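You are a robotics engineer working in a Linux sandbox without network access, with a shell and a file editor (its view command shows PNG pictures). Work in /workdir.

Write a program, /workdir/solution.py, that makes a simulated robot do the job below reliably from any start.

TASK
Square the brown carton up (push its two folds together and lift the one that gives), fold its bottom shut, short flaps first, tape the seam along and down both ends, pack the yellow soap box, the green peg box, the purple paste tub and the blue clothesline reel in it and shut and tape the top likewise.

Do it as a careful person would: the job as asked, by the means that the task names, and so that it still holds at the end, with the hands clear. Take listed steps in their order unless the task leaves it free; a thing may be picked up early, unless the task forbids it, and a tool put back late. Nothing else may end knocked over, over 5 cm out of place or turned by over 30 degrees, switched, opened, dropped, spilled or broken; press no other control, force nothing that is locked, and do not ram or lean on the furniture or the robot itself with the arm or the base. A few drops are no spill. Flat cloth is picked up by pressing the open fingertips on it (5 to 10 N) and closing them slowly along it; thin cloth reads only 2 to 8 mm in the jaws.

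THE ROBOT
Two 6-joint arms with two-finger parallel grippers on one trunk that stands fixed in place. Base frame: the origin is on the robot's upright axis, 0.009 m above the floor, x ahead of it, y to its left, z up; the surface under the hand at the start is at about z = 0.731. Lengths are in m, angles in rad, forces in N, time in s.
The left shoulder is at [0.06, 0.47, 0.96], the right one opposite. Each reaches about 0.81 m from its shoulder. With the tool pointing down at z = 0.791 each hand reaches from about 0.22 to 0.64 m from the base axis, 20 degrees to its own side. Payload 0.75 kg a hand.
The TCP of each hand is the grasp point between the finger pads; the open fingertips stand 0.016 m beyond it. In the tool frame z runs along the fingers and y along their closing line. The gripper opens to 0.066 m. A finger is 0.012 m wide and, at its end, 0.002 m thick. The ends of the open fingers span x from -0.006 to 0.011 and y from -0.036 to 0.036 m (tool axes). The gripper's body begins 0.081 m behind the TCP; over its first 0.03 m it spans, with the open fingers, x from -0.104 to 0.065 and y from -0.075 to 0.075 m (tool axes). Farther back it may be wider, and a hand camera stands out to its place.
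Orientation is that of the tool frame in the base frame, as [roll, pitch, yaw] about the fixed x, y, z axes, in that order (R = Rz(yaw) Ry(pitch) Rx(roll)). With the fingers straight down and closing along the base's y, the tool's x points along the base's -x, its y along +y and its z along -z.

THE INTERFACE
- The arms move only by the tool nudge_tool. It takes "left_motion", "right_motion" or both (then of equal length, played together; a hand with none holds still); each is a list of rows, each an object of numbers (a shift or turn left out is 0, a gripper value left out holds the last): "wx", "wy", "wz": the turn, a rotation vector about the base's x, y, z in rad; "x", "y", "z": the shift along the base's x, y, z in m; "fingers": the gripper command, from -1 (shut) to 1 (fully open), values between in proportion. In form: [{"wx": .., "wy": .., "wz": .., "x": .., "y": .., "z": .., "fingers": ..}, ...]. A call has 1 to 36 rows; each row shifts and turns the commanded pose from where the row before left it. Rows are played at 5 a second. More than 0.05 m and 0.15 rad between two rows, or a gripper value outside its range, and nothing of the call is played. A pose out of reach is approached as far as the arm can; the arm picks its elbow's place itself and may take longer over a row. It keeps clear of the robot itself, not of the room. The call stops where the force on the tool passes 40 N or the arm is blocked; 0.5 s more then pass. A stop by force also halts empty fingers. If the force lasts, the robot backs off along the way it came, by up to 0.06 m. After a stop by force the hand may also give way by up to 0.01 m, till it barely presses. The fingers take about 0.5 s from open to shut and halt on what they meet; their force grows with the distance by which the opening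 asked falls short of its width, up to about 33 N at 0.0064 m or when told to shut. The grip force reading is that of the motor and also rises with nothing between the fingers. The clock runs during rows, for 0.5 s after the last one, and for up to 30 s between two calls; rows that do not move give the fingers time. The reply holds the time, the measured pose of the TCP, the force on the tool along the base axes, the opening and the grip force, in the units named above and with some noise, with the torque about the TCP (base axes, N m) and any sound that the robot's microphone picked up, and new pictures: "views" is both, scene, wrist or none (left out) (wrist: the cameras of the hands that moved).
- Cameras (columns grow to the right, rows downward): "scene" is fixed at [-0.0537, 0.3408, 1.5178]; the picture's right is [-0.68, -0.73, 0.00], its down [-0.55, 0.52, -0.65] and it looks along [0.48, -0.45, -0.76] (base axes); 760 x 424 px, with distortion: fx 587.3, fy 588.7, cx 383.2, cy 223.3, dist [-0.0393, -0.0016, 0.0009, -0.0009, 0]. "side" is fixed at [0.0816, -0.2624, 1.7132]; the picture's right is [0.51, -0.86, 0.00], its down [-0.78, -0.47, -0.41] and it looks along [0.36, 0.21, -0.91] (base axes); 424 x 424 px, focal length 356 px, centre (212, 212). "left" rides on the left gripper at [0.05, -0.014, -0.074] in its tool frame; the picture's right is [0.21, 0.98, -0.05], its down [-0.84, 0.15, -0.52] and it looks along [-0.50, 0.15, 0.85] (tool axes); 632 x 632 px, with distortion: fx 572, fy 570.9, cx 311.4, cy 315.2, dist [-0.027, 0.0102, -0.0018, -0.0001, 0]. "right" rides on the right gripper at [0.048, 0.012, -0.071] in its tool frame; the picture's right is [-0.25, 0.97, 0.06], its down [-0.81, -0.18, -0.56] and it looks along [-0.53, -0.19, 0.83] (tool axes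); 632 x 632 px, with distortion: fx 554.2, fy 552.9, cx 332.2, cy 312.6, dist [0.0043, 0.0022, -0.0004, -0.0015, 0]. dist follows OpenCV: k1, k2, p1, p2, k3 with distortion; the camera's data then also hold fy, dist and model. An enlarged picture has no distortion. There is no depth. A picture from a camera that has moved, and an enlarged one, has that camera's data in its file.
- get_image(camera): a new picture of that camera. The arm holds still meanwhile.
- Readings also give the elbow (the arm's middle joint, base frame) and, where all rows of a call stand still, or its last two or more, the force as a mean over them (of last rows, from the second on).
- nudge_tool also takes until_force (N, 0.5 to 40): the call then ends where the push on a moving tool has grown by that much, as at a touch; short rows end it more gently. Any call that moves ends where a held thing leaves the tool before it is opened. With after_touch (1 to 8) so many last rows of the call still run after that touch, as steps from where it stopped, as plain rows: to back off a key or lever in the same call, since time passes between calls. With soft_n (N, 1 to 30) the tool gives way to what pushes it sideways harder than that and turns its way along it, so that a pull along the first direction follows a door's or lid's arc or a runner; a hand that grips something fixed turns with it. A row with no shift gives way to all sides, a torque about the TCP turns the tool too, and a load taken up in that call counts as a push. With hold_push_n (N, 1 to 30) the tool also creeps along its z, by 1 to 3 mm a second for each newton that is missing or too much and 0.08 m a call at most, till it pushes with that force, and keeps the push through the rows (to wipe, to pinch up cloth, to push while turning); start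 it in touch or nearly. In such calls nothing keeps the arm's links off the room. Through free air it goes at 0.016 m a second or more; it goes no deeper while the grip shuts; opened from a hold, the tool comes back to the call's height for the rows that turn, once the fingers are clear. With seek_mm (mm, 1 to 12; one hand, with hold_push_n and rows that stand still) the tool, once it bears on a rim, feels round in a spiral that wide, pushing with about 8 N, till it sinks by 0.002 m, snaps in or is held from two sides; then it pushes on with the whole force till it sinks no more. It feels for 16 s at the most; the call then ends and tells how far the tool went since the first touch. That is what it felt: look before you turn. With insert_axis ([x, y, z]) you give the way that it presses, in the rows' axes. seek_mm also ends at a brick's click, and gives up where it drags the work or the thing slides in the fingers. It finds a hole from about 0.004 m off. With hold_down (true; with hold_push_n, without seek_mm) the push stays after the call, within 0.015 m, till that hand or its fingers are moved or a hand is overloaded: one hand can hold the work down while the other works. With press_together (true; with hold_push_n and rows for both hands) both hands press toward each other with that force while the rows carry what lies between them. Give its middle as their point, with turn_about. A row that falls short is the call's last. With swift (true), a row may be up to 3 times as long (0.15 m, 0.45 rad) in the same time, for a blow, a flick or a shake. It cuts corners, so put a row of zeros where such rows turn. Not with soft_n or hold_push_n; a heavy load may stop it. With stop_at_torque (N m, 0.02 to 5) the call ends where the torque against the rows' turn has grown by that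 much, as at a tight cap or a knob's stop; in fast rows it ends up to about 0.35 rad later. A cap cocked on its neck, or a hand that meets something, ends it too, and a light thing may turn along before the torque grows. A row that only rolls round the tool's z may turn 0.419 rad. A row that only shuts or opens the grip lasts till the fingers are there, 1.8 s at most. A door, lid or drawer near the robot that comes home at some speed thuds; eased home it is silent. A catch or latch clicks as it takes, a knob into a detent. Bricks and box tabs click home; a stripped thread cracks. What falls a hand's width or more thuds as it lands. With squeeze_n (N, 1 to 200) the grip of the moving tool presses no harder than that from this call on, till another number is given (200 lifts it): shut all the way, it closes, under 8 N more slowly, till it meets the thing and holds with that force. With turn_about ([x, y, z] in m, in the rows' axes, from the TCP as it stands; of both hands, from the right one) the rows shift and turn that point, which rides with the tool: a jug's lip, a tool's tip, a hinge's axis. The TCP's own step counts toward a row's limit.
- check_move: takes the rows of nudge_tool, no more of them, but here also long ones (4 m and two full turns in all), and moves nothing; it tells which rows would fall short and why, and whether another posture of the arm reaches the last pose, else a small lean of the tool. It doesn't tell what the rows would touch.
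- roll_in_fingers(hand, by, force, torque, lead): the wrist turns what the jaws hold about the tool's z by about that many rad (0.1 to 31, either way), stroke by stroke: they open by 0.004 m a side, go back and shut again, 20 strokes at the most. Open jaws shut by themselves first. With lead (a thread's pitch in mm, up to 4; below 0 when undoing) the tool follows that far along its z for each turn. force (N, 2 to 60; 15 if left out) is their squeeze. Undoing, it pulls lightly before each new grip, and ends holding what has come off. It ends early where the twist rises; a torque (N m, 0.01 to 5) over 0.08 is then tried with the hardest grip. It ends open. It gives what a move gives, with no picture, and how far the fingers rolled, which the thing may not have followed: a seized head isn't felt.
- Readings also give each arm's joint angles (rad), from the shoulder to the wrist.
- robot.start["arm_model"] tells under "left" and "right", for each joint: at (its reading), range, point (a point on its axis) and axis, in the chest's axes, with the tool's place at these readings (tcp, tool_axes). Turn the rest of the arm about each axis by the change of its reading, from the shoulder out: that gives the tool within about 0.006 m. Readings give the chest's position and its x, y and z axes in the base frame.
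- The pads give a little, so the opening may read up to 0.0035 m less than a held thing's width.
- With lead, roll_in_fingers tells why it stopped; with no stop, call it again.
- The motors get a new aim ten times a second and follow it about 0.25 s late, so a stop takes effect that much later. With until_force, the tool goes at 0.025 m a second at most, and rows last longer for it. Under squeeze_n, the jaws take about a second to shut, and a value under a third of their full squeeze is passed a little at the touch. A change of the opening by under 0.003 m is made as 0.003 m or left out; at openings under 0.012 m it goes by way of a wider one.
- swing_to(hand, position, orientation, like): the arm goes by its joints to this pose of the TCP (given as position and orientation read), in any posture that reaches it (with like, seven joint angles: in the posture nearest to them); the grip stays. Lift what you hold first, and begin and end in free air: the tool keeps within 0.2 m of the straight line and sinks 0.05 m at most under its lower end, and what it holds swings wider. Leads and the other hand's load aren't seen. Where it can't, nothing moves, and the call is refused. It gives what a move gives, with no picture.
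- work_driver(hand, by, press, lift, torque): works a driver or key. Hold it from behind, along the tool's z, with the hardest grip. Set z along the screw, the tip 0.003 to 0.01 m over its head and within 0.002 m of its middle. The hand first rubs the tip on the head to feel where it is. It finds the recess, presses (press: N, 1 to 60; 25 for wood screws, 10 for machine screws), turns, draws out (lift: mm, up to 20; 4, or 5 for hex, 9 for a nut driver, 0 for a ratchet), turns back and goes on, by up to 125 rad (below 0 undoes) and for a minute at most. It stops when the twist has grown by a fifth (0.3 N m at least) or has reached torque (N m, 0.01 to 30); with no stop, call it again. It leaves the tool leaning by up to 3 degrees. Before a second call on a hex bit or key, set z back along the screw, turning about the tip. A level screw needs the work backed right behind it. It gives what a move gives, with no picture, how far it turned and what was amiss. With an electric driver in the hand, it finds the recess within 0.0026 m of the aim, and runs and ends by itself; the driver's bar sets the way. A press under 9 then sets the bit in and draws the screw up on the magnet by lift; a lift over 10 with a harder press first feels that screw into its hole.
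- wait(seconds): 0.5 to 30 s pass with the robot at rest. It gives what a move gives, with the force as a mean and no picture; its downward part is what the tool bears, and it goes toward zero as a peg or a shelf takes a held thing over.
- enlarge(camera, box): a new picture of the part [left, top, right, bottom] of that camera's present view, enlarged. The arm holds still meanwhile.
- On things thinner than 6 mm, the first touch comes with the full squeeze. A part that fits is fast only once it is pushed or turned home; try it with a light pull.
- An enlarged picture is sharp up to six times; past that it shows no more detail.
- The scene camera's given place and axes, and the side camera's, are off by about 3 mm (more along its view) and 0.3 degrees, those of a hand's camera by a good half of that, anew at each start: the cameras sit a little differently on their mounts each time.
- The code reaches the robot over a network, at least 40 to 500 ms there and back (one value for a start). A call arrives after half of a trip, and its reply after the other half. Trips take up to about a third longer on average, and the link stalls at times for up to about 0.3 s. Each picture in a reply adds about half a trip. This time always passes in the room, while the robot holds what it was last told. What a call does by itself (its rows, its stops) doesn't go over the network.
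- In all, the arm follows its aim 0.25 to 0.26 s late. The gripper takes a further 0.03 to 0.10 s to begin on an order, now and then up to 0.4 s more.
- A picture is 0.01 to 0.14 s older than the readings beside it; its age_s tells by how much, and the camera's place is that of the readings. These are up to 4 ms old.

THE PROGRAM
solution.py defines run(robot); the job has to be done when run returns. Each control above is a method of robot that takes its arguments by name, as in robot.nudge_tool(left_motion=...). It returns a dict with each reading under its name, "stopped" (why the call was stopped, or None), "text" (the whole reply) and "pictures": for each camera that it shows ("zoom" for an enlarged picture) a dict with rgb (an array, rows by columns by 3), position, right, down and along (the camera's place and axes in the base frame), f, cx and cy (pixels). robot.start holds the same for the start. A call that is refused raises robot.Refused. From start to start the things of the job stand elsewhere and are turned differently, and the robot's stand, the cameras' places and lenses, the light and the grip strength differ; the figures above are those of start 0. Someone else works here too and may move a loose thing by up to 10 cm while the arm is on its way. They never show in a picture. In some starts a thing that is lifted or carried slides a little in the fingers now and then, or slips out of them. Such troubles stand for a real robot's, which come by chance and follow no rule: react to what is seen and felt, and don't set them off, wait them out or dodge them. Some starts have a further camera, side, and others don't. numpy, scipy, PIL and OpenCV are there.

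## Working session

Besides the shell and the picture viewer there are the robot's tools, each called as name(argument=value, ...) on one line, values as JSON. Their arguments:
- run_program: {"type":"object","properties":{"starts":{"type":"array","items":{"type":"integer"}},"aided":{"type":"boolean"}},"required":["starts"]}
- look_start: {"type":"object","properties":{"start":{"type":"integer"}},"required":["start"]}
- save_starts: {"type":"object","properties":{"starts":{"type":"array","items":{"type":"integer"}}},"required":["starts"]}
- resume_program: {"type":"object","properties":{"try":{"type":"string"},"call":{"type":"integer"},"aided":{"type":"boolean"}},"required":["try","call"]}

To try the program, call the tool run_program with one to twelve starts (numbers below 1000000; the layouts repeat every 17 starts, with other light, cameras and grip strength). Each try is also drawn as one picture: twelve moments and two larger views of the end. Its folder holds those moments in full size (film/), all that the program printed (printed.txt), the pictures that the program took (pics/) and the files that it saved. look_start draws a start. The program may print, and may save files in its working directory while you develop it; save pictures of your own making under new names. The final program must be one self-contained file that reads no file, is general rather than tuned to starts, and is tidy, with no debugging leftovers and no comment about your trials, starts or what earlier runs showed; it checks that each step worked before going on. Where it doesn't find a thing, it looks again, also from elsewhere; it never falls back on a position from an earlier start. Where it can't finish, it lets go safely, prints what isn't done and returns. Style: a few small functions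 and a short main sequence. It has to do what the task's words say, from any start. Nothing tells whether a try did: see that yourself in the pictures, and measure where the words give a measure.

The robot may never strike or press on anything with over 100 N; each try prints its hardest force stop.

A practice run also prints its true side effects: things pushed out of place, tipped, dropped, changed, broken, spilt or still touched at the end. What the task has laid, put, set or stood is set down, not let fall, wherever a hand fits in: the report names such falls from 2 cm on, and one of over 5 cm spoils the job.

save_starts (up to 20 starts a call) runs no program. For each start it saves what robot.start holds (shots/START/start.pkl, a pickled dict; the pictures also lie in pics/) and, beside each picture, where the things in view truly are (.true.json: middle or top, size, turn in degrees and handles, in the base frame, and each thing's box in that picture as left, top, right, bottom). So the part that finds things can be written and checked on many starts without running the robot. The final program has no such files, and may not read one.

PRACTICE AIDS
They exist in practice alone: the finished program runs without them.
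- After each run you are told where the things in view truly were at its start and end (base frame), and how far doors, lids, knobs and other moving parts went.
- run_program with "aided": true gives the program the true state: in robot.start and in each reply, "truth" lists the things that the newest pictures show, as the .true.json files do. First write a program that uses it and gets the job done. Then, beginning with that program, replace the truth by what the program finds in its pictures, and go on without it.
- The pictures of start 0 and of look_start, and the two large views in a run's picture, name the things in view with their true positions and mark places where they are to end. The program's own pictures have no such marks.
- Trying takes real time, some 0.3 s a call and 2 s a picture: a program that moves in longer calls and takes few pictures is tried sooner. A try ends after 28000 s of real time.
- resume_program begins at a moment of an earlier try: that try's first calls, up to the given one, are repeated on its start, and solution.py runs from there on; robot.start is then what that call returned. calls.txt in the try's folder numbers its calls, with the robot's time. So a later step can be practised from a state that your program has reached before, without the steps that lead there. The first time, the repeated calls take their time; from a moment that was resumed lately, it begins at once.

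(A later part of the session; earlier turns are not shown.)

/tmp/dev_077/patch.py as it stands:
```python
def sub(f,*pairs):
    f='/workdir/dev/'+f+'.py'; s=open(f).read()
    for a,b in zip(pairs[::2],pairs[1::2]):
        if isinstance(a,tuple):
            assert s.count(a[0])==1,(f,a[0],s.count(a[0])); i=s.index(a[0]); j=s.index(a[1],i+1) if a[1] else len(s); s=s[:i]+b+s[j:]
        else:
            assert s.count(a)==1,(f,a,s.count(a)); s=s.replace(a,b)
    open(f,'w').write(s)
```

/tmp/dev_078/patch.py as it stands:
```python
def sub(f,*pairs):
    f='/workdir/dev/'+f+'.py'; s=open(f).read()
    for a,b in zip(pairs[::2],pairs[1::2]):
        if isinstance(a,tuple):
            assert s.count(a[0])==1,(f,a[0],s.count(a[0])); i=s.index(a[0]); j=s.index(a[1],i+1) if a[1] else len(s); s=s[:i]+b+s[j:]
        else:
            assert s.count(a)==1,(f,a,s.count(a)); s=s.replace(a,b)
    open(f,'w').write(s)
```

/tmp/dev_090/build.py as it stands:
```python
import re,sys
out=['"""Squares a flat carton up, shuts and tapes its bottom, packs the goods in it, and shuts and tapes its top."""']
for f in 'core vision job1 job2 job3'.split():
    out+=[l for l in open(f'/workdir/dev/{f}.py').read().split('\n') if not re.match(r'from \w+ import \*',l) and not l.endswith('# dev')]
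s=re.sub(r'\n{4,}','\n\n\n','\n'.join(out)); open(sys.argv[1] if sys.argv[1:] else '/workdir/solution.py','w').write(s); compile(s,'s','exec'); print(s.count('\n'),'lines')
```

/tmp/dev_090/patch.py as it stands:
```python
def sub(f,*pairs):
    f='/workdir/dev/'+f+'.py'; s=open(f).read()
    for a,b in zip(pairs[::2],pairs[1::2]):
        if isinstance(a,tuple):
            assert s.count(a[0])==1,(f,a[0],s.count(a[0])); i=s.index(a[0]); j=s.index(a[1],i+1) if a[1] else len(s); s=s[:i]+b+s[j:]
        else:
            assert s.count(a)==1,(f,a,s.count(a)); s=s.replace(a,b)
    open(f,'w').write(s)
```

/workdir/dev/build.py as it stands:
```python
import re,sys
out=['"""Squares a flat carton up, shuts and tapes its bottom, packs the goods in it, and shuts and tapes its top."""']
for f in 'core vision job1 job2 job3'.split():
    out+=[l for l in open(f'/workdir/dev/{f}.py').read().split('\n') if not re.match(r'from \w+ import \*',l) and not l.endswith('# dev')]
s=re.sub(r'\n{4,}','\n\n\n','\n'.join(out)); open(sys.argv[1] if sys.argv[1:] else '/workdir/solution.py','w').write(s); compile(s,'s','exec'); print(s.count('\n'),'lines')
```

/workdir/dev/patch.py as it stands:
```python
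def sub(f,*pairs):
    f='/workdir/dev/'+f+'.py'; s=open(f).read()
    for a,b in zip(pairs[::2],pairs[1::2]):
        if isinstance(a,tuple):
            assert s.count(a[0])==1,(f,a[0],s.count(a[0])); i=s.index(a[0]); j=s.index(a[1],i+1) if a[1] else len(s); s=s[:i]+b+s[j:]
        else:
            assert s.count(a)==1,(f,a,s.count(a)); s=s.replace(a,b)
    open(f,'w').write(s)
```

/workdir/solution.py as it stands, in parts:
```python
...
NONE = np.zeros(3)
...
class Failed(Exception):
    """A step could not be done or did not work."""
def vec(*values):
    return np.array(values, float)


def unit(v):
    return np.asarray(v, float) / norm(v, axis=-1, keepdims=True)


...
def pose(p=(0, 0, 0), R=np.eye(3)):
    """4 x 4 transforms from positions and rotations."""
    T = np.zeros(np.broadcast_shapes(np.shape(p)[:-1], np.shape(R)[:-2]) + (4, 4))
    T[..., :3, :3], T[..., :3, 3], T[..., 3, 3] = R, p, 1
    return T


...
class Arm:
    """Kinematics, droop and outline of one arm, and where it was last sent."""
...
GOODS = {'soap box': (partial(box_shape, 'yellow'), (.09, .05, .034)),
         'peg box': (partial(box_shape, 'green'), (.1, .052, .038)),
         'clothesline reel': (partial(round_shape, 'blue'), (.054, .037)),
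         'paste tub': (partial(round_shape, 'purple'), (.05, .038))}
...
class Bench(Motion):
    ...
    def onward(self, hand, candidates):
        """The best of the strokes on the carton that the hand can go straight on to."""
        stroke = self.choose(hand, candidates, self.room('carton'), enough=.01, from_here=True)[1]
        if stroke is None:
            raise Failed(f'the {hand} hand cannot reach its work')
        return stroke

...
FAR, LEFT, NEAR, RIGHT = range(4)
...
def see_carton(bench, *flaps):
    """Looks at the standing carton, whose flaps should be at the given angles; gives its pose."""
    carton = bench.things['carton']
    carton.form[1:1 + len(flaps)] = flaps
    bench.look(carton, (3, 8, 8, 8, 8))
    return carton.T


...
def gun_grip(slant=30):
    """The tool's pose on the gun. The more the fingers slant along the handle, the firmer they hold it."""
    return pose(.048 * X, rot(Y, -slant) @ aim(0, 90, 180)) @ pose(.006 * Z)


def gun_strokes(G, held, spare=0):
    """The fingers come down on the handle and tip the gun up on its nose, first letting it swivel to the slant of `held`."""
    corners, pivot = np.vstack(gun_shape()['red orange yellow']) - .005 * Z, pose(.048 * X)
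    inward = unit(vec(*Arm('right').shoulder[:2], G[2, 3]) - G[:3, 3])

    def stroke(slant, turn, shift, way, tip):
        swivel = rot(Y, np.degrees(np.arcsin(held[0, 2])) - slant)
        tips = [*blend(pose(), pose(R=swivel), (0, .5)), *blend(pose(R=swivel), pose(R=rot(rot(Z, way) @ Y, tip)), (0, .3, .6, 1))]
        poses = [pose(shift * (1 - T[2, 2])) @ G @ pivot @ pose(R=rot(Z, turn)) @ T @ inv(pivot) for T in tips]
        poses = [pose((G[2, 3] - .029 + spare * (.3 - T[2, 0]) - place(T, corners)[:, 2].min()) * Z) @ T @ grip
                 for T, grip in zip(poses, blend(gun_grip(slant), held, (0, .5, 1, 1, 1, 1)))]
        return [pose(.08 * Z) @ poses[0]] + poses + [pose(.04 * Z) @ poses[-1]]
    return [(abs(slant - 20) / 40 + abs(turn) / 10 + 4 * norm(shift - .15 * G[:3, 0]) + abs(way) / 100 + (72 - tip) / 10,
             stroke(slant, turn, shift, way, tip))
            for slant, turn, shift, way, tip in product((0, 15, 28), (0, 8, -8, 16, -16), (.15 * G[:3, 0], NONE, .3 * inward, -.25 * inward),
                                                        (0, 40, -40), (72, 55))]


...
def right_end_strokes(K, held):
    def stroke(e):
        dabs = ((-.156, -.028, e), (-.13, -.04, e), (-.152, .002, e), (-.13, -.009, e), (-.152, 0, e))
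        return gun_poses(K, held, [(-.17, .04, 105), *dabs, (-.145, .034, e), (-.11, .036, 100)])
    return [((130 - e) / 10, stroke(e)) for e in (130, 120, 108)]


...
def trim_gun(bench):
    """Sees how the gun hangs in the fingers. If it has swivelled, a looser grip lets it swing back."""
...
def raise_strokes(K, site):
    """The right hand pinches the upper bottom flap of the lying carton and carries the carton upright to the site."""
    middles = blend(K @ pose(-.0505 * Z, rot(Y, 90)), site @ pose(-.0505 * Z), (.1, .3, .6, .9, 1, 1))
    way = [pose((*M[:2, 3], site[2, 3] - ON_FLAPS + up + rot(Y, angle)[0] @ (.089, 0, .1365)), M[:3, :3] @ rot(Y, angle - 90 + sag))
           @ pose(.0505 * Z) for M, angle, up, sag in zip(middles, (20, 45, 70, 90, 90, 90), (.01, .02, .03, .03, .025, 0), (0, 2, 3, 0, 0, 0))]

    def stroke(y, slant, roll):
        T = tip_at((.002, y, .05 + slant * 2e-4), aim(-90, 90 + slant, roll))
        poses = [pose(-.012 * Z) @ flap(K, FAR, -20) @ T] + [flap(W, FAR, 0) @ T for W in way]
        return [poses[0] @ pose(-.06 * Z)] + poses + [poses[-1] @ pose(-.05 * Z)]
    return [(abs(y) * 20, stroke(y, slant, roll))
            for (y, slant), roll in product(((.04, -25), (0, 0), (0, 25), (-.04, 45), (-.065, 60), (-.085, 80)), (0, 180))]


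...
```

View /workdir/runs/130_start91/film.png

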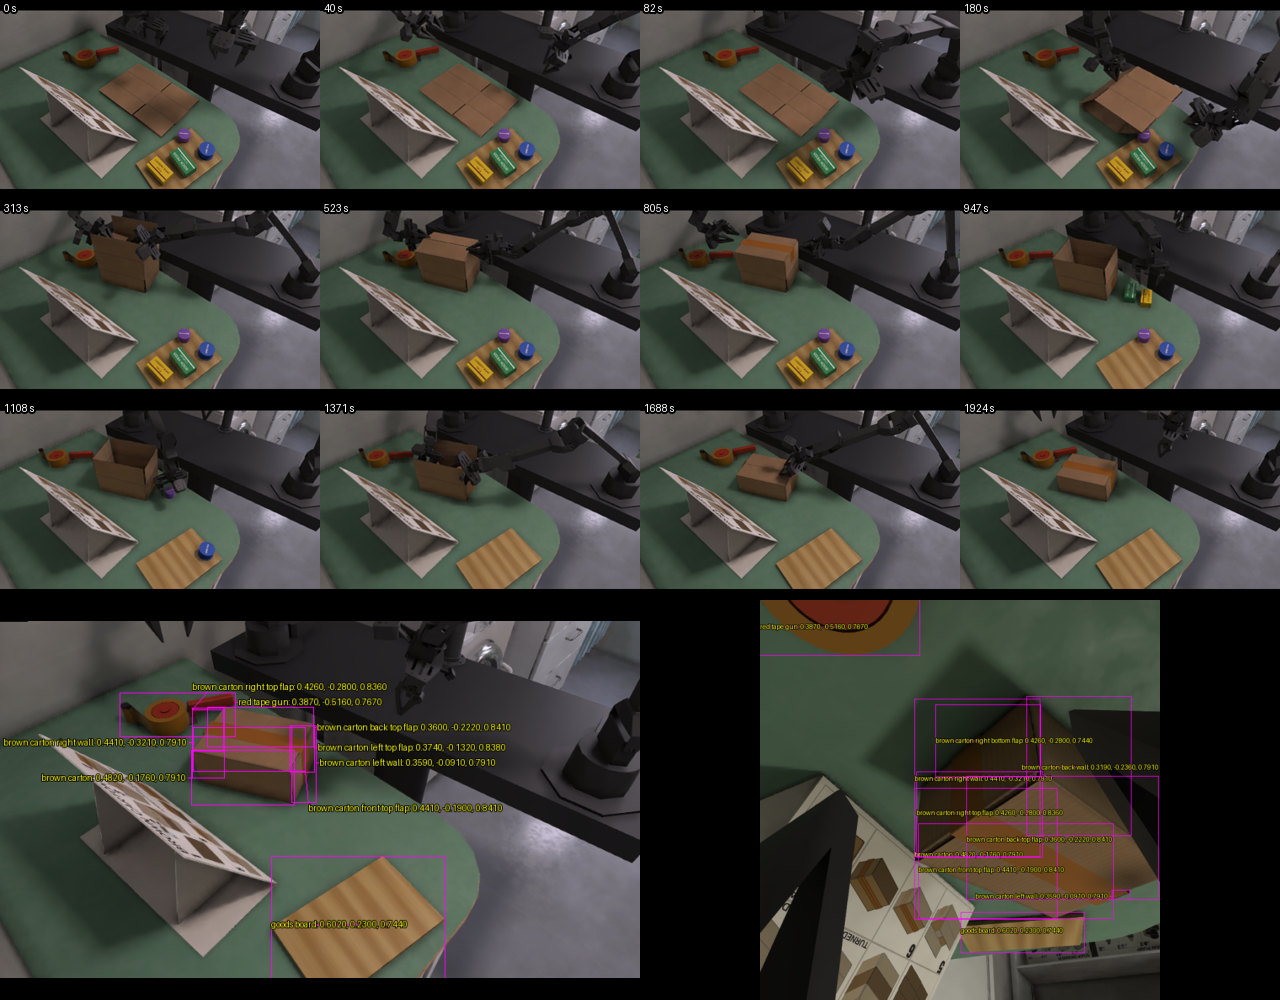

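```bash
cd /workdir/dev && cat > p.py <<'E'
from patch import sub
sub('job2', '''    held, K = trim_gun(bench), see_carton(bench)
    end = bench.onward('right', right_end_strokes(K, held))
''', '''    held, K = trim_gun(bench), see_carton(bench)
    if held[0, 2] < gun_grip(10)[0, 2]:
        raise Failed('the gun has swung round in the fingers')
    end = bench.onward('right', right_end_strokes(K, held))
''', 'FAR, LEFT, NEAR, RIGHT = range(4)', 'FAR, NEAR = 0, 2')
E
python3 p.py; cd .. && python3 dev/build.py && awk '{ if (length($0)>140) print NR": "$0 }' solution.py; rm -f /tmp/dump/12*
```

```text
2146 lines
1379:             for slant, turn, shift, way, tip in product((0, 15, 28), (0, 8, -8, 16, -16), (.15 * G[:3, 0], NONE, .3 * inward, -.25 * inward),
1447:     guesses = [gun_grip() @ pose((.01 - slid) * Z, rot(Y, swivel)) @ pose(-.01 * Z) for swivel, slid in product((0, -15, 15, 32), (0, .015))]
1740:            @ pose(.0505 * Z) for M, angle, up, sag in zip(middles, (20, 45, 70, 90, 90, 90), (.01, .02, .03, .03, .025, 0), (0, 2, 3, 0, 0, 0))]
2030:     others = [other for other in map(bench.things.get, GOODS) if other is not good and not is_packed(bench, other) and is_handy(bench, other)]
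```

```bash
cd /workdir/dev && cat > p.py <<'E'
from patch import sub
sub('job2', '''    return [(abs(slant - 20) / 40 + abs(turn) / 10 + 4 * norm(shift - .15 * G[:3, 0]) + abs(way) / 100 + (72 - tip) / 10,
             stroke(slant, turn, shift, way, tip))
            for slant, turn, shift, way, tip in product((0, 15, 28), (0, 8, -8, 16, -16), (.15 * G[:3, 0], NONE, .3 * inward, -.25 * inward),
                                                        (0, 40, -40), (72, 55))]
''', '''    return [(abs(slant - 20) / 40 + abs(turn) / 10 + 4 * norm(shift - shifts[0]) + abs(way) / 100 + (72 - tip) / 10,
             stroke(slant, turn, shift, way, tip))
            for slant, turn, shift, way, tip in product((0, 15, 28), (0, 8, -8, 16, -16), shifts, (0, 40, -40), (72, 55))]
''', '''    inward = unit(vec(*Arm('right').shoulder[:2], G[2, 3]) - G[:3, 3])

    def stroke(slant, turn, shift, way, tip):''', '''    inward = unit(vec(*Arm('right').shoulder[:2], G[2, 3]) - G[:3, 3])
    shifts = .15 * G[:3, 0], NONE, .3 * inward, -.25 * inward

    def stroke(slant, turn, shift, way, tip):''',
'''@ pose(-.01 * Z) for swivel, slid in product((0, -15, 15, 32), (0, .015))]''', '''@ pose(-.01 * Z)
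               for swivel, slid in product((0, -15, 15, 32), (0, .015))]''',
'''           @ pose(.0505 * Z) for M, angle, up, sag in zip(middles, (20, 45, 70, 90, 90, 90), (.01, .02, .03, .03, .025, 0), (0, 2, 3, 0, 0, 0))]''',
'''           @ pose(.0505 * Z) for M, (angle, up, sag) in zip(middles, stages)]''',
'''site @ pose(-.0505 * Z), (.1, .3, .6, .9, 1, 1))
''', '''site @ pose(-.0505 * Z), (.1, .3, .6, .9, 1, 1))
    stages = (20, .01, 0), (45, .02, 2), (70, .03, 3), (90, .03, 0), (90, .025, 0), (90, 0, 0)
''')
sub('job3', '''    others = [other for other in map(bench.things.get, GOODS) if other is not good and''', '''    others = [other for other in map(bench.things.get, GOODS)
              if other is not good and''')
E
python3 p.py; cd .. && python3 dev/build.py && awk '{ if (length($0)>140) print NR": "$0 }' solution.py; cat dev/d; timeout 550 dev/d 3 2>&1 | tail -5 | cut -c1-200; cp solution.py sol_131.py; md5sum solution.py
```

```text
2149 lines
#!/bin/bash
# d N.. : dry runs in two processes, compact
cd /workdir/dev; a=(); b=(); i=0; for n in "$@"; do if ((i++%2)); then b+=($n); else a+=($n); fi; done
python3 t6.py ${a[@]} > /tmp/a.txt 2>&1 & python3 t6.py ${b[@]} > /tmp/b.txt 2>&1; wait
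cat /tmp/a.txt /tmp/b.txt | grep -v -E "~~|\^\^|^  File|^    [a-z_].*[(=]" | sed -E 's/[0-9]+N-?[0-9]+t[0-9]+ //g; s/felt[^a-zA-Z]*//; s/([0-9])\.([] ])/\1\2/g; s/ 0\./ ./g; s/  +/ /g; s/place //; s/\[ /[/g; s/ \]/]/g' | cut -c1-150
 clothe [340 0] -120 .1 [0 0 0 0]
 reach 3.7
 seam lag [0 0 0]
 reach 3.7
 61 s
ab7c1f413f491ada1401e9ee6a5466ad  solution.py
```

run_program(starts=[102,103,104,105,106,107,108,109,110,111,112,113], aided=false)

```text
start 102: the program ran to its end; ended at 1691 s after 920 calls; force stops 1, the hardest at 43 N; side effects: none; picture: runs/131_start102/film.png
truly, at the start (base frame, m): brown carton middle [0.299, -0.134, 0.732], turned -88.0 degrees; yellow soap box middle [0.591, 0.132, 0.758], turned -82.0 degrees; brown carton inside top [0.255, -0.135, 0.819], turned -88.0 degrees; green peg box middle [0.493, 0.149, 0.76], turned -43.0 degrees; purple paste tub middle [0.4, 0.078, 0.762], turned 71.0 degrees; blue clothesline reel middle [0.38, 0.152, 0.761], turned 101.0 degrees; goods board middle [0.486, 0.122, 0.736], turned 100.0 degrees; brown carton left wall middle [0.299, -0.099, 0.739], turned to 2.0 degrees (shut 90.0, open 0.0); brown carton left top flap middle [0.388, -0.097, 0.739], turned to 0.0 degrees (shut 90.0, open 0.0); brown carton back wall middle [0.304, -0.304, 0.742], turned to 178.0 degrees (shut 90.0, open 0.0); brown carton front top flap middle [0.393, -0.132, 0.732], turned to 0.0 degrees (shut 90.0, open 0.0); brown carton left bottom flap middle [0.209, -0.102, 0.739], turned to 0.0 degrees (shut 90.0, open 0.0); brown carton front bottom flap middle [0.206, -0.137, 0.732], turned to 0.0 degrees (shut 90.0, open 0.0); brown carton back top flap middle [0.398, -0.301, 0.742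], turned to 0.0 degrees (shut 90.0, open 0.0); brown carton back bottom flap middle [0.21, -0.307, 0.742], turned to 0.0 degrees (shut 90.0, open 0.0)
truly, at the end (base frame, m): brown carton middle [0.492, -0.181, 0.783], turned -70.0 degrees; yellow soap box middle [0.346, -0.166, 0.754], turned 113.0 degrees; brown carton inside top [0.411, -0.211, 0.738], turned -70.0 degrees; green peg box middle [0.427, -0.141, 0.756], turned 109.0 degrees; purple paste tub middle [0.458, -0.207, 0.754], turned -43.0 degrees; blue clothesline reel middle [0.373, -0.242, 0.755], turned 5.0 degrees; red tape gun middle [0.371, -0.572, 0.76], turned 54.0 degrees; brown carton right top flap middle [0.437, -0.287, 0.827], turned to 94.3 degrees (shut 90.0, open 0.0); brown carton right wall middle [0.452, -0.327, 0.783], turned to 88.5 degrees (shut 90.0, open 0.0); brown carton left wall middle [0.37, -0.098, 0.783], turned to 88.5 degrees (shut 90.0, open 0.0); brown carton left top flap middle [0.386, -0.138, 0.83], turned to 90.0 degrees (shut 90.0, open 0.0); brown carton back top flap middle [0.371, -0.229, 0.833], turned to 90.2 degrees (shut 90.0, open 0.0); goods board middle [0.486, 0.122, 0.736], turned 100.0 degrees; brown carton back wall middle [0.33, -0.244, 0.783], turned to 91.5 degrees (shut 90.0, open 0.0); brown carton right bottom flap middle [0.437, -0.287, 0.736], turned to 89.7 degrees (shut 90.0, open 0.0); brown carton left bottom flap middle [0.386, -0.138, 0.736], turned to 89.7 degrees (shut 90.0, open 0.0)
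truly, parts that move: brown carton left wall turns from 90 (shut) to 0 (open) degrees: 2 at the start, 2 to 133.9 on the way, 88.5 at the end; brown carton left top flap turns from 90 (shut) to 0 (open) degrees: 0 at the start, -0.1 to 103.7 on the way, 90 at the end; brown carton back wall turns from 90 (shut) to 0 (open) degrees: 178 at the start, 46.1 to 178 on the way, 91.5 at the end; brown carton front top flap turns from 90 (shut) to 0 (open) degrees: 0 at the start, 0 to 90.3 on the way, 90.3 at the end; brown carton left bottom flap turns from 90 (shut) to 0 (open) degrees: 0 at the start, 0 to 102.5 on the way, 89.7 at the end; brown carton front bottom flap turns from 90 (shut) to 0 (open) degrees: 0 at the start, 0 to 90.3 on the way, 90 at the end; brown carton back top flap turns from 90 (shut) to 0 (open) degrees: 0 at the start, -0.7 to 90.3 on the way, 90.2 at the end; brown carton back bottom flap turns from 90 (shut) to 0 (open) degrees: 0 at the start, -10.1 to 90.3 on the way, 90 at the end

start 103: the program ran to its end; ended at 2022 s after 1013 calls; force stops 0; side effects: none; picture: runs/131_start103/film.png
truly, at the start (base frame, m): brown carton middle [0.456, -0.069, 0.745], turned -94.0 degrees; yellow soap box middle [0.467, 0.218, 0.772], turned -117.0 degrees; brown carton inside top [0.412, -0.065, 0.832], turned -94.0 degrees; green peg box middle [0.539, 0.202, 0.774], turned 79.0 degrees; purple paste tub middle [0.64, 0.15, 0.775], turned 51.0 degrees; blue clothesline reel middle [0.657, 0.239, 0.774], turned 52.0 degrees; brown carton back bottom flap middle [0.35, -0.231, 0.755], turned to 0.0 degrees (shut 90.0, open 0.0); brown carton front bottom flap middle [0.363, -0.062, 0.745], turned to 0.0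 degrees (shut 90.0, open 0.0); brown carton left bottom flap middle [0.369, -0.027, 0.752], turned to 0.0 degrees (shut 90.0, open 0.0); brown carton right bottom flap middle [0.351, -0.267, 0.748], turned to -0.0 degrees (shut 90.0, open 0.0); brown carton back wall middle [0.444, -0.238, 0.755], turned to 178.0 degrees (shut 90.0, open 0.0); brown carton left wall middle [0.459, -0.034, 0.752], turned to 2.0 degrees (shut 90.0, open 0.0); brown carton right wall middle [0.441, -0.273, 0.748], turned to 2.0 degrees (shut 90.0, open 0.0); brown carton back top flap middle [0.537, -0.245, 0.755], turned to 0.0 degrees (shut 90.0, open 0.0); brown carton front top flap middle [0.55, -0.076, 0.745], turned to 0.0 degrees (shut 90.0, open 0.0); brown carton left top flap middle [0.548, -0.04, 0.752], turned to 0.0 degrees (shut 90.0, open 0.0)
truly, at the end (base frame, m): brown carton middle [0.476, -0.19, 0.795], turned -73.0 degrees; yellow soap box middle [0.33, -0.169, 0.766], turned -69.0 degrees; brown carton inside top [0.394, -0.216, 0.751], turned -73.0 degrees; green peg box middle [0.409, -0.148, 0.768], turned 105.0 degrees; purple paste tub middle [0.451, -0.211, 0.766], turned 58.0 degrees; blue clothesline reel middle [0.355, -0.24, 0.764], turned -2.0 degrees; brown carton right wall middle [0.43, -0.334, 0.796], turned to 88.4 degrees (shut 90.0, open 0.0); brown carton left wall middle [0.358, -0.101, 0.795], turned to 88.4 degrees (shut 90.0, open 0.0); brown carton right top flap middle [0.416, -0.293, 0.841], turned to 92.0 degrees (shut 90.0, open 0.0); brown carton left top flap middle [0.372, -0.142, 0.842], turned to 90.0 degrees (shut 90.0, open 0.0); red tape gun middle [0.537, -0.487, 0.772], turned 69.0 degrees; brown carton back top flap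 middle [0.353, -0.233, 0.846], turned to 90.2 degrees (shut 90.0, open 0.0); brown carton back wall middle [0.312, -0.246, 0.795], turned to 91.6 degrees (shut 90.0, open 0.0); brown carton right bottom flap middle [0.416, -0.293, 0.749], turned to 89.7 degrees (shut 90.0, open 0.0); brown carton left bottom flap middle [0.372, -0.142, 0.749], turned to 89.7 degrees (shut 90.0, open 0.0); brown carton front top flap middle [0.435, -0.203, 0.846], turned to 90.2 degrees (shut 90.0, open 0.0)
truly, parts that move: brown carton back bottom flap turns from 90 (shut) to 0 (open) degrees: 0 at the start, -11.8 to 90.3 on the way, 90 at the end; brown carton front bottom flap turns from 90 (shut) to 0 (open) degrees: 0 at the start, 0 to 90.3 on the way, 90 at the end; brown carton left bottom flap turns from 90 (shut) to 0 (open) degrees: 0 at the start, 0 to 101.6 on the way, 89.7 at the end; brown carton right bottom flap turns from 90 (shut) to 0 (open) degrees: -0 at the start, -0 to 153.1 on the way, 89.7 at the end; brown carton back wall turns from 90 (shut) to 0 (open) degrees: 178 at the start, 45 to 178 on the way, 91.6 at the end; brown carton left wall turns from 90 (shut) to 0 (open) degrees: 2 at the start, 2 to 135 on the way, 88.4 at the end; brown carton right wall turns from 90 (shut) to 0 (open) degrees: 2 at the start, 2 to 135 on the way, 88.4 at the end; brown carton back top flap turns from 90 (shut) to 0 (open) degrees: 0 at the start, -1.2 to 90.3 on the way, 90.2 at the end

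start 104: the program ran to its end; ended at 1377 s after 444 calls; force stops 0; side effects: parcel gun on the floor; picture: runs/131_start104/film.png
truly, at the start (base frame, m): brown carton middle [0.428, -0.156, 0.75], turned -88.0 degrees; yellow soap box middle [0.361, 0.157, 0.778], turned 102.0 degrees; brown carton inside top [0.384, -0.157, 0.837], turned -88.0 degrees; green peg box middle [0.445, 0.143, 0.78], turned -70.0 degrees; purple paste tub middle [0.524, 0.208, 0.782], turned -58.0 degrees; blue clothesline reel middle [0.53, 0.122, 0.78], turned -150.0 degrees; brown carton front bottom flap middle [0.334, -0.159, 0.75], turned to 0.0 degrees (shut 90.0, open 0.0); brown carton left bottom flap middle [0.337, -0.124, 0.757], turned to 0.0 degrees (shut 90.0, open 0.0); brown carton left wall middle [0.427, -0.121, 0.757], turned to 2.0 degrees (shut 90.0, open 0.0); brown carton back bottom flap middle [0.341, -0.329, 0.76], turned to 0.0 degrees (shut 90.0, open 0.0); brown carton back wall middle [0.435, -0.326, 0.76], turned to 178.0 degrees (shut 90.0, open 0.0); brown carton front top flap middle [0.522, -0.152, 0.75], turned to 0.0 degrees (shut 90.0, open 0.0); brown carton left top flap middle [0.517, -0.117, 0.757], turned to 0.0 degrees (shut 90.0, open 0.0); goods board middle [0.456, 0.161, 0.755], turned -80.0 degrees; brown carton back top flap middle [0.528, -0.322, 0.76], turned to 0.0 degrees (shut 90.0, open 0.0); carton leaflet middle [0.746, -0.265, 0.881], turned -82.0 degrees
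truly, at the end (base frame, m): brown carton middle [0.264, -0.272, 0.885], turned -73.0 degrees; yellow soap box middle [0.361, 0.157, 0.778], turned 102.0 degrees; brown carton inside top [0.347, -0.246, 0.93], turned -73.0 degrees; green peg box middle [0.445, 0.143, 0.78], turned -70.0 degrees; purple paste tub middle [0.524, 0.208, 0.782], turned -58.0 degrees; blue clothesline reel middle [0.53, 0.122, 0.78], turned -150.0 degrees; brown carton left bottom flap middle [0.323, -0.175, 0.933], turned to 88.9 degrees (shut 90.0, open 0.0); brown carton left wall middle [0.311, -0.133, 0.885], turned to 87.9 degrees (shut 90.0, open 0.0); brown carton front bottom flap middle [0.297, -0.262, 0.962], turned to 53.0 degrees (shut 90.0, open 0.0); brown carton back bottom flap middle [0.398, -0.237, 0.961], turned to 53.4 degrees (shut 90.0, open 0.0); brown carton back wall middle [0.431, -0.226, 0.885], turned to 92.1 degrees (shut 90.0, open 0.0); brown carton left top flap middle [0.311, -0.133, 0.795], turned to -0.0 degrees (shut 90.0, open 0.0); brown carton right bottom flap middle [0.373, -0.324, 0.928], turned to 94.9 degrees (shut 90.0, open 0.0); brown carton front top flap middle [0.265, -0.272, 0.791], turned to 1.6 degrees (shut 90.0, open 0.0); brown carton back top flap middle [0.431, -0.226, 0.791], turned to 0.2 degrees (shut 90.0, open 0.0); brown carton right wall middle [0.384, -0.366, 0.885], turned to 87.9 degrees (shut 90.0, open 0.0)
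truly, parts that move: brown carton front bottom flap turns from 90 (shut) to 0 (open) degrees: 0 at the start, 0 to 90.3 on the way, 53 at the end; brown carton left bottom flap turns from 90 (shut) to 0 (open) degrees: 0 at the start, 0 to 100.4 on the way, 88.9 at the end; brown carton left wall turns from 90 (shut) to 0 (open) degrees: 2 at the start, 2 to 135 on the way, 87.9 at the end; brown carton back bottom flap turns from 90 (shut) to 0 (open) degrees: 0 at the start, -12.5 to 90.3 on the way, 53.4 at the end; brown carton back wall turns from 90 (shut) to 0 (open) degrees: 178 at the start, 45 to 178 on the way, 92.1 at the end; brown carton front top flap turns from 90 (shut) to 0 (open) degrees: 0 at the start, 0 to 2.3 on the way, 1.6 at the end; brown carton left top flap turns from 90 (shut) to 0 (open) degrees: 0 at the start, 0 to 0 on the way, -0 at the end; brown carton back top flap turns from 90 (shut) to 0 (open) degrees: 0 at the start, 0 to 1.8 on the way, 0.2 at the end
Stopped because the gun is not to be seen. Not done: taping the bottom; turning the carton upright; packing the soap box; packing the peg box; packing the paste tub; packing the clothesline reel; folding the top shut; taping the top

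start 105: the program ran to its end; ended at 2661 s after 1472 calls; force stops 0; side effects: none; picture: runs/131_start105/film.png
truly, at the start (base frame, m): brown carton middle [0.41, -0.124, 0.737], turned -92.0 degrees; yellow soap box middle [0.619, 0.153, 0.765], turned -93.0 degrees; brown carton inside top [0.365, -0.122, 0.823], turned -92.0 degrees; green peg box middle [0.537, 0.202, 0.767], turned -78.0 degrees; purple paste tub middle [0.446, 0.25, 0.766], turned -120.0 degrees; blue clothesline reel middle [0.455, 0.144, 0.764], turned -168.0 degrees; brown carton left bottom flap middle [0.321, -0.085, 0.744], turned to 0.0 degrees (shut 90.0, open 0.0); brown carton front bottom flap middle [0.316, -0.12, 0.737], turned to 0.0 degrees (shut 90.0, open 0.0); brown carton left wall middle [0.411, -0.089, 0.744], turned to 2.0 degrees (shut 90.0, open 0.0); brown carton back bottom flap middle [0.31, -0.29, 0.746], turned to 0.0 degrees (shut 90.0, open 0.0); brown carton left top flap middle [0.501, -0.092, 0.744], turned to 0.0 degrees (shut 90.0, open 0.0); brown carton back wall middle [0.403, -0.294, 0.746], turned to 178.0 degrees (shut 90.0, open 0.0); brown carton front top flap middle [0.504, -0.127, 0.737], turned to 0.0 degrees (shut 90.0, open 0.0); brown carton back top flap middle [0.497, -0.297, 0.746], turned to 0.0 degrees (shut 90.0, open 0.0)
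truly, at the end (base frame, m): brown carton middle [0.471, -0.154, 0.787], turned -66.0 degrees; red tape gun middle [0.496, -0.519, 0.764], turned 45.0 degrees; brown carton right top flap middle [0.424, -0.265, 0.831], turned to 94.7 degrees (shut 90.0, open 0.0); brown carton right wall middle [0.442, -0.303, 0.787], turned to 87.7 degrees (shut 90.0, open 0.0); brown carton back top flap middle [0.354, -0.213, 0.838], turned to 90.2 degrees (shut 90.0, open 0.0); brown carton back wall middle [0.315, -0.231, 0.787], turned to 92.3 degrees (shut 90.0, open 0.0); brown carton right bottom flap middle [0.423, -0.264, 0.74], turned to 89.7 degrees (shut 90.0, open 0.0); brown carton front top flap middle [0.431, -0.171, 0.838], turned to 90.2 degrees (shut 90.0, open 0.0); brown carton left wall middle [0.343, -0.081, 0.787], turned to 87.7 degrees (shut 90.0, open 0.0); brown carton left top flap middle [0.362, -0.12, 0.834], turned to 90.0 degrees (shut 90.0, open 0.0); brown carton front bottom flap middle [0.431, -0.171, 0.737], turned to 90.0 degrees (shut 90.0, open 0.0)
truly, parts that move: brown carton left bottom flap turns from 90 (shut) to 0 (open) degrees: 0 at the start, 0 to 102.8 on the way, 89.7 at the end; brown carton front bottom flap turns from 90 (shut) to 0 (open) degrees: 0 at the start, 0 to 90.3 on the way, 90 at the end; brown carton left wall turns from 90 (shut) to 0 (open) degrees: 2 at the start, 2 to 133.8 on the way, 87.7 at the end; brown carton back bottom flap turns from 90 (shut) to 0 (open) degrees: 0 at the start, -8.9 to 90.3 on the way, 90 at the end; brown carton left top flap turns from 90 (shut) to 0 (open) degrees: 0 at the start, 0 to 99.1 on the way, 90 at the end; brown carton back wall turns from 90 (shut) to 0 (open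) degrees: 178 at the start, 46.2 to 178 on the way, 92.3 at the end; brown carton front top flap turns from 90 (shut) to 0 (open) degrees: 0 at the start, -0.1 to 90.3 on the way, 90.2 at the end; brown carton back top flap turns from 90 (shut) to 0 (open) degrees: 0 at the start, -0.7 to 90.3 on the way, 90.2 at the end

start 106: the program ran to its end; ended at 1907 s after 937 calls; force stops 0; side effects: none; picture: runs/131_start106/film.png
truly, at the start (base frame, m): brown carton middle [0.425, -0.099, 0.738], turned -49.0 degrees; yellow soap box middle [0.351, 0.234, 0.766], turned 105.0 degrees; brown carton inside top [0.391, -0.128, 0.825], turned -49.0 degrees; green peg box middle [0.462, 0.274, 0.768], turned -63.0 degrees; purple paste tub middle [0.319, 0.146, 0.768], turned 121.0 degrees; blue clothesline reel middle [0.262, 0.195, 0.767], turned 159.0 degrees; brown carton left bottom flap middle [0.334, -0.131, 0.745], turned to 0.0 degrees (shut 90.0, open 0.0); brown carton front bottom flap middle [0.354, -0.16, 0.738], turned to 0.0 degrees (shut 90.0, open 0.0); goods board middle [0.37, 0.233, 0.742], turned 131.0 degrees; brown carton left wall middle [0.402, -0.072, 0.745], turned to 2.0 degrees (shut 90.0, open 0.0); brown carton left top flap middle [0.47, -0.014, 0.745], turned to 0.0 degrees (shut 90.0, open 0.0); brown carton front top flap middle [0.496, -0.038, 0.738], turned to 0.0 degrees (shut 90.0, open 0.0); brown carton back bottom flap middle [0.464, -0.289, 0.748], turned to 0.0 degrees (shut 90.0, open 0.0); brown carton back wall middle [0.536, -0.228, 0.748], turned to 178.0 degrees (shut 90.0, open 0.0); brown carton right bottom flap middle [0.49, -0.313, 0.741], turned to -0.0 degrees (shut 90.0,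 open 0.0)
truly, at the end (base frame, m): brown carton middle [0.48, -0.166, 0.789], turned -69.0 degrees; yellow soap box middle [0.333, -0.153, 0.761], turned 111.0 degrees; brown carton inside top [0.398, -0.197, 0.744], turned -69.0 degrees; green peg box middle [0.415, -0.127, 0.763], turned 109.0 degrees; purple paste tub middle [0.458, -0.195, 0.761], turned -109.0 degrees; blue clothesline reel middle [0.363, -0.227, 0.761], turned -78.0 degrees; brown carton right wall middle [0.442, -0.313, 0.789], turned to 88.1 degrees (shut 90.0, open 0.0); brown carton left wall middle [0.356, -0.085, 0.789], turned to 88.1 degrees (shut 90.0, open 0.0); brown carton right top flap middle [0.426, -0.273, 0.834], turned to 92.5 degrees (shut 90.0, open 0.0); brown carton left top flap middle [0.373, -0.125, 0.836], turned to 90.0 degrees (shut 90.0, open 0.0); goods board middle [0.37, 0.233, 0.742], turned 131.0 degrees; brown carton right bottom flap middle [0.426, -0.273, 0.742], turned to 89.7 degrees (shut 90.0, open 0.0); brown carton back top flap middle [0.359, -0.217, 0.839], turned to 90.2 degrees (shut 90.0, open 0.0); brown carton back wall middle [0.319, -0.232, 0.789], turned to 91.9 degrees (shut 90.0, open 0.0); brown carton left bottom flap middle [0.373, -0.125, 0.742], turned to 89.7 degrees (shut 90.0, open 0.0); brown carton front top flap middle [0.439, -0.181, 0.839], turned to 90.2 degrees (shut 90.0, open 0.0)
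truly, parts that move: brown carton left bottom flap turns from 90 (shut) to 0 (open) degrees: 0 at the start, 0 to 102.1 on the way, 89.7 at the end; brown carton front bottom flap turns from 90 (shut) to 0 (open) degrees: 0 at the start, 0 to 90.3 on the way, 90 at the end; brown carton left wall turns from 90 (shut) to 0 (open) degrees: 2 at the start, 2 to 134.6 on the way, 88.1 at the end; brown carton left top flap turns from 90 (shut) to 0 (open) degrees: 0 at the start, 0 to 102.3 on the way, 90 at the end; brown carton front top flap turns from 90 (shut) to 0 (open) degrees: 0 at the start, -0.2 to 90.3 on the way, 90.2 at the end; brown carton back bottom flap turns from 90 (shut) to 0 (open) degrees: 0 at the start, -9.7 to 90.3 on the way, 90 at the end; brown carton back wall turns from 90 (shut) to 0 (open) degrees: 178 at the start, 45.4 to 178 on the way, 91.9 at the end; brown carton right bottom flap turns from 90 (shut) to 0 (open) degrees: -0 at the start, -0 to 154.6 on the way, 89.7 at the end

start 107: the program ran to its end; ended at 1645 s after 916 calls; force stops 0; side effects: none; picture: runs/131_start107/film.png
truly, at the start (base frame, m): brown carton middle [0.429, -0.085, 0.744], turned -92.0 degrees; yellow soap box middle [0.455, 0.213, 0.772], turned 85.0 degrees; brown carton inside top [0.385, -0.084, 0.831], turned -92.0 degrees; green peg box middle [0.558, 0.206, 0.774], turned -37.0 degrees; purple paste tub middle [0.629, 0.265, 0.774], turned 51.0 degrees; blue clothesline reel middle [0.656, 0.163, 0.774], turned 21.0 degrees; brown carton left bottom flap middle [0.341, -0.047, 0.751], turned to 0.0 degrees (shut 90.0, open 0.0); brown carton front bottom flap middle [0.336, -0.082, 0.744], turned to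 0.0 degrees (shut 90.0, open 0.0); brown carton left wall middle [0.431, -0.05, 0.751], turned to 2.0 degrees (shut 90.0, open 0.0); brown carton back bottom flap middle [0.329, -0.252, 0.754], turned to 0.0 degrees (shut 90.0, open 0.0); goods board middle [0.553, 0.207, 0.749], turned -85.0 degrees; brown carton back wall middle [0.423, -0.255, 0.754], turned to 178.0 degrees (shut 90.0, open 0.0); brown carton left top flap middle [0.52, -0.054, 0.751], turned to 0.0 degrees (shut 90.0, open 0.0); brown carton front top flap middle [0.523, -0.089, 0.744], turned to 0.0 degrees (shut 90.0, open 0.0); brown carton back top flap middle [0.517, -0.259, 0.754], turned to 0.0 degrees (shut 90.0, open 0.0)
truly, at the end (base frame, m): brown carton middle [0.469, -0.201, 0.795], turned -71.0 degrees; yellow soap box middle [0.322, -0.185, 0.766], turned 113.0 degrees; brown carton inside top [0.387, -0.23, 0.75], turned -71.0 degrees; green peg box middle [0.404, -0.162, 0.768], turned 108.0 degrees; purple paste tub middle [0.437, -0.231, 0.766], turned 7.0 degrees; blue clothesline reel middle [0.346, -0.258, 0.766], turned 142.0 degrees; red tape gun middle [0.466, -0.5, 0.771], turned -27.0 degrees; brown carton right top flap middle [0.413, -0.306, 0.839], turned to 93.5 degrees (shut 90.0, open 0.0); brown carton right wall middle [0.428, -0.346, 0.795], turned to 88.8 degrees (shut 90.0, open 0.0); brown carton left wall middle [0.348, -0.116, 0.795], turned to 88.8 degrees (shut 90.0, open 0.0); brown carton left top flap middle [0.363, -0.157, 0.842], turned to 90.0 degrees (shut 90.0, open 0.0); brown carton back top flap middle [0.347, -0.247, 0.845], turned to 90.2 degrees (shut 90.0, open 0.0); goods board middle [0.553, 0.207, 0.749], turned -85.0 degrees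; brown carton back wall middle [0.306, -0.261, 0.795], turned to 91.2 degrees (shut 90.0, open 0.0); brown carton right bottom flap middle [0.413, -0.306, 0.748], turned to 89.7 degrees (shut 90.0, open 0.0); brown carton front top flap middle [0.428, -0.215, 0.845], turned to 90.2 degrees (shut 90.0, open 0.0)
truly, parts that move: brown carton left bottom flap turns from 90 (shut) to 0 (open) degrees: 0 at the start, 0 to 101.9 on the way, 89.7 at the end; brown carton front bottom flap turns from 90 (shut) to 0 (open) degrees: 0 at the start, 0 to 90.3 on the way, 90 at the end; brown carton left wall turns from 90 (shut) to 0 (open) degrees: 2 at the start, 2 to 135 on the way, 88.8 at the end; brown carton back bottom flap turns from 90 (shut) to 0 (open) degrees: 0 at the start, -12 to 90.3 on the way, 90 at the end; brown carton back wall turns from 90 (shut) to 0 (open) degrees: 178 at the start, 45 to 178 on the way, 91.2 at the end; brown carton left top flap turns from 90 (shut) to 0 (open) degrees: 0 at the start, -1.5 to 102.2 on the way, 90 at the end; brown carton front top flap turns from 90 (shut) to 0 (open) degrees: 0 at the start, -0.4 to 90.3 on the way, 90.2 at the end; brown carton back top flap turns from 90 (shut) to 0 (open) degrees: 0 at the start, -0.4 to 90.3 on the way, 90.2 at the end

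start 108: the program ran to its end; ended at 1589 s after 902 calls; force stops 0; side effects: none; picture: runs/131_start108/film.png
truly, at the start (base frame, m): brown carton middle [0.413, 0.004, 0.74], turned -94.0 degrees; yellow soap box middle [0.679, 0.199, 0.767], turned 80.0 degrees; brown carton inside top [0.368, 0.007, 0.827], turned -94.0 degrees; green peg box middle [0.605, 0.246, 0.769], turned -109.0 degrees; purple paste tub middle [0.51, 0.189, 0.768], turned 122.0 degrees; blue clothesline reel middle [0.516, 0.293, 0.769], turned -163.0 degrees; brown carton back bottom flap middle [0.307, -0.159, 0.75], turned to 0.1 degrees (shut 90.0, open 0.0); brown carton front bottom flap middle [0.319, 0.01, 0.74], turned to -0.1 degrees (shut 90.0, open 0.0); brown carton left bottom flap middle [0.326, 0.045, 0.747], turned to 0.1 degrees (shut 90.0, open 0.0); brown carton back wall middle [0.401, -0.166, 0.75], turned to 178.0 degrees (shut 90.0, open 0.0); brown carton left wall middle [0.415, 0.039, 0.747], turned to 2.0 degrees (shut 90.0, open 0.0); brown carton left top flap middle [0.505, 0.032, 0.747], turned to 0.1 degrees (shut 90.0, open 0.0); brown carton back top flap middle [0.494, -0.172, 0.75], turned to 0.1 degrees (shut 90.0, open 0.0); brown carton front top flap middle [0.506, -0.003, 0.74], turned to -0.1 degrees (shut 90.0, open 0.0); goods board middle [0.602, 0.23, 0.744], turned 73.0 degrees
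truly, at the end (base frame, m): brown carton middle [0.478, -0.186, 0.791], turned -73.0 degrees; red tape gun middle [0.383, -0.514, 0.767], turned -34.0 degrees; brown carton left wall middle [0.36, -0.097, 0.791], turned to 89.1 degrees (shut 90.0, open 0.0); brown carton right top flap middle [0.418, -0.289, 0.835], turned to 93.5 degrees (shut 90.0, open 0.0); brown carton right wall middle [0.431, -0.33, 0.791], turned to 89.1 degrees (shut 90.0, open 0.0); brown carton left top flap middle [0.373, -0.138, 0.838], turned to 90.0 degrees (shut 90.0, open 0.0); brown carton back top flap middle [0.354, -0.227, 0.841], turned to 90.2 degrees (shut 90.0, open 0.0); brown carton back wall middle [0.313, -0.24, 0.791], turned to 90.9 degrees (shut 90.0, open 0.0); brown carton right bottom flap middle [0.418, -0.288, 0.744], turned to 89.7 degrees (shut 90.0, open 0.0); brown carton front top flap middle [0.437, -0.199, 0.841], turned to 90.2 degrees (shut 90.0, open 0.0); goods board middle [0.602, 0.23, 0.744], turned 73.0 degrees
truly, parts that move: brown carton back bottom flap turns from 90 (shut) to 0 (open) degrees: 0.1 at the start, -11.6 to 90.3 on the way, 90 at the end; brown carton front bottom flap turns from 90 (shut) to 0 (open) degrees: -0.1 at the start, -0.1 to 90.3 on the way, 90 at the end; brown carton left bottom flap turns from 90 (shut) to 0 (open) degrees: 0.1 at the start, 0.1 to 102.3 on the way, 89.7 at the end; brown carton back wall turns from 90 (shut) to 0 (open) degrees: 178 at the start, 45 to 178 on the way, 90.9 at the end; brown carton left wall turns from 90 (shut) to 0 (open) degrees: 2 at the start, 2 to 135 on the way, 89.1 at the end; brown carton left top flap turns from 90 (shut) to 0 (open) degrees: 0.1 at the start, 0.1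 to 101.9 on the way, 90 at the end; brown carton back top flap turns from 90 (shut) to 0 (open) degrees: 0.1 at the start, -0.4 to 90.3 on the way, 90.2 at the end; brown carton front top flap turns from 90 (shut) to 0 (open) degrees: -0.1 at the start, -0.1 to 90.3 on the way, 90.2 at the end

start 109: the program ran to its end; ended at 1547 s after 916 calls; force stops 0; side effects: none; picture: runs/131_start109/film.png
truly, at the start (base frame, m): brown carton middle [0.445, -0.163, 0.751], turned -79.0 degrees; yellow soap box middle [0.453, 0.132, 0.78], turned 92.0 degrees; brown carton inside top [0.401, -0.172, 0.838], turned -79.0 degrees; green peg box middle [0.56, 0.113, 0.782], turned -79.0 degrees; purple paste tub middle [0.648, 0.16, 0.782], turned 83.0 degrees; blue clothesline reel middle [0.649, 0.081, 0.781], turned 25.0 degrees; brown carton left bottom flap middle [0.35, -0.146, 0.758], turned to 0.0 degrees (shut 90.0, open 0.0); brown carton front bottom flap middle [0.353, -0.181, 0.751], turned to 0.0 degrees (shut 90.0, open 0.0); brown carton left wall middle [0.438, -0.129, 0.758], turned to 2.0 degrees (shut 90.0, open 0.0); brown carton back bottom flap middle [0.385, -0.348, 0.761], turned to 0.0 degrees (shut 90.0, open 0.0); brown carton left top flap middle [0.527, -0.112, 0.758], turned to 0.0 degrees (shut 90.0, open 0.0); brown carton front top flap middle [0.537, -0.145, 0.751], turned to 0.0 degrees (shut 90.0, open 0.0); brown carton back wall middle [0.477, -0.33, 0.761], turned to 178.0 degrees (shut 90.0, open 0.0); brown carton back top flap middle [0.569, -0.312, 0.761], turned to 0.0 degrees (shut 90.0, open 0.0)
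truly, at the end (base frame, m): brown carton middle [0.476, -0.196, 0.802], turned -71.0 degrees; yellow soap box middle [0.327, -0.179, 0.774], turned 109.0 degrees; brown carton inside top [0.394, -0.224, 0.757], turned -71.0 degrees; green peg box middle [0.413, -0.162, 0.776], turned 108.0 degrees; purple paste tub middle [0.444, -0.236, 0.775], turned 111.0 degrees; blue clothesline reel middle [0.354, -0.256, 0.773], turned 156.0 degrees; brown carton right top flap middle [0.419, -0.302, 0.845], turned to 94.7 degrees (shut 90.0, open 0.0); brown carton right wall middle [0.433, -0.342, 0.802], turned to 88.0 degrees (shut 90.0, open 0.0); red tape gun middle [0.516, -0.59, 0.778], turned 39.0 degrees; brown carton back top flap middle [0.354, -0.243, 0.852], turned to 90.2 degrees (shut 90.0, open 0.0); brown carton back wall middle [0.313, -0.257, 0.802], turned to 92.0 degrees (shut 90.0, open 0.0); brown carton right bottom flap middle [0.418, -0.302, 0.755], turned to 89.7 degrees (shut 90.0, open 0.0); brown carton front top flap middle [0.435, -0.21, 0.852], turned to 90.3 degrees (shut 90.0, open 0.0); brown carton left wall middle [0.356, -0.111, 0.802], turned to 88.0 degrees (shut 90.0, open 0.0); brown carton back bottom flap middle [0.354, -0.243, 0.751], turned to 90.0 degrees (shut 90.0, open 0.0); brown carton left top flap middle [0.371, -0.152, 0.849], turned to 90.0 degrees (shut 90.0, open 0.0)
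truly, parts that move: brown carton left bottom flap turns from 90 (shut) to 0 (open) degrees: 0 at the start, 0 to 101.8 on the way, 89.7 at the end; brown carton front bottom flap turns from 90 (shut) to 0 (open) degrees: 0 at the start, 0 to 90.3 on the way, 90 at the end; brown carton left wall turns from 90 (shut) to 0 (open) degrees: 2 at the start, 2 to 135 on the way, 88 at the end; brown carton back bottom flap turns from 90 (shut) to 0 (open) degrees: 0 at the start, -12.6 to 90.3 on the way, 90 at the end; brown carton left top flap turns from 90 (shut) to 0 (open) degrees: 0 at the start, 0 to 102.2 on the way, 90 at the end; brown carton front top flap turns from 90 (shut) to 0 (open) degrees: 0 at the start, 0 to 90.3 on the way, 90.3 at the end; brown carton back wall turns from 90 (shut) to 0 (open) degrees: 178 at the start, 45 to 178 on the way, 92 at the end; brown carton back top flap turns from 90 (shut) to 0 (open) degrees: 0 at the start, -1.1 to 90.3 on the way, 90.2 at the end

start 110: the program ran to its end; ended at 1887 s after 1101 calls; force stops 1, the hardest at 45 N; side effects: none; picture: runs/131_start110/film.png
truly, at the start (base frame, m): brown carton middle [0.357, -0.05, 0.742], turned -83.0 degrees; yellow soap box middle [0.432, 0.212, 0.769], turned 99.0 degrees; brown carton inside top [0.313, -0.055, 0.829], turned -83.0 degrees; green peg box middle [0.508, 0.22, 0.771], turned -67.0 degrees; purple paste tub middle [0.353, 0.178, 0.771], turned 96.0 degrees; blue clothesline reel middle [0.348, 0.305, 0.77], turned 179.0 degrees; brown carton left wall middle [0.353, -0.015, 0.749], turned to 2.0 degrees (shut 90.0, open 0.0); brown carton front bottom flap middle [0.264, -0.061, 0.742], turned to 0.0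 degrees (shut 90.0, open 0.0); brown carton left bottom flap middle [0.264, -0.026, 0.749], turned to 0.0 degrees (shut 90.0, open 0.0); brown carton back wall middle [0.377, -0.218, 0.752], turned to 178.0 degrees (shut 90.0, open 0.0); brown carton back bottom flap middle [0.284, -0.23, 0.752], turned to 0.0 degrees (shut 90.0, open 0.0); brown carton front top flap middle [0.45, -0.039, 0.742], turned to 0.0 degrees (shut 90.0, open 0.0); brown carton left top flap middle [0.442, -0.004, 0.749], turned to 0.0 degrees (shut 90.0, open 0.0); brown carton back top flap middle [0.47, -0.207, 0.752], turned to 0.0 degrees (shut 90.0, open 0.0); goods board middle [0.438, 0.227, 0.746], turned 84.0 degrees; carton leaflet middle [0.714, 0.027, 0.873], turned -84.0 degrees
truly, at the end (base frame, m): brown carton middle [0.475, -0.214, 0.793], turned -77.0 degrees; red tape gun middle [0.446, -0.505, 0.77], turned 24.0 degrees; brown carton right top flap middle [0.408, -0.313, 0.838], turned to 92.2 degrees (shut 90.0, open 0.0); brown carton right wall middle [0.419, -0.355, 0.793], turned to 88.5 degrees (shut 90.0, open 0.0); brown carton left wall middle [0.364, -0.118, 0.793], turned to 88.5 degrees (shut 90.0, open 0.0); brown carton left top flap middle [0.374, -0.159, 0.84], turned to 90.0 degrees (shut 90.0, open 0.0); goods board middle [0.438, 0.227, 0.746], turned 84.0 degrees; brown carton back top flap middle [0.349, -0.248, 0.843], turned to 90.2 degrees (shut 90.0, open 0.0); brown carton back wall middle [0.307, -0.258, 0.793], turned to 91.5 degrees (shut 90.0, open 0.0); brown carton right bottom flap middle [0.408, -0.313, 0.746], turned to 89.7 degrees (shut 90.0, open 0.0); brown carton front top flap middle [0.433, -0.224, 0.843], turned to 90.2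 degrees (shut 90.0, open 0.0); carton leaflet middle [0.714, 0.027, 0.873], turned -84.0 degrees
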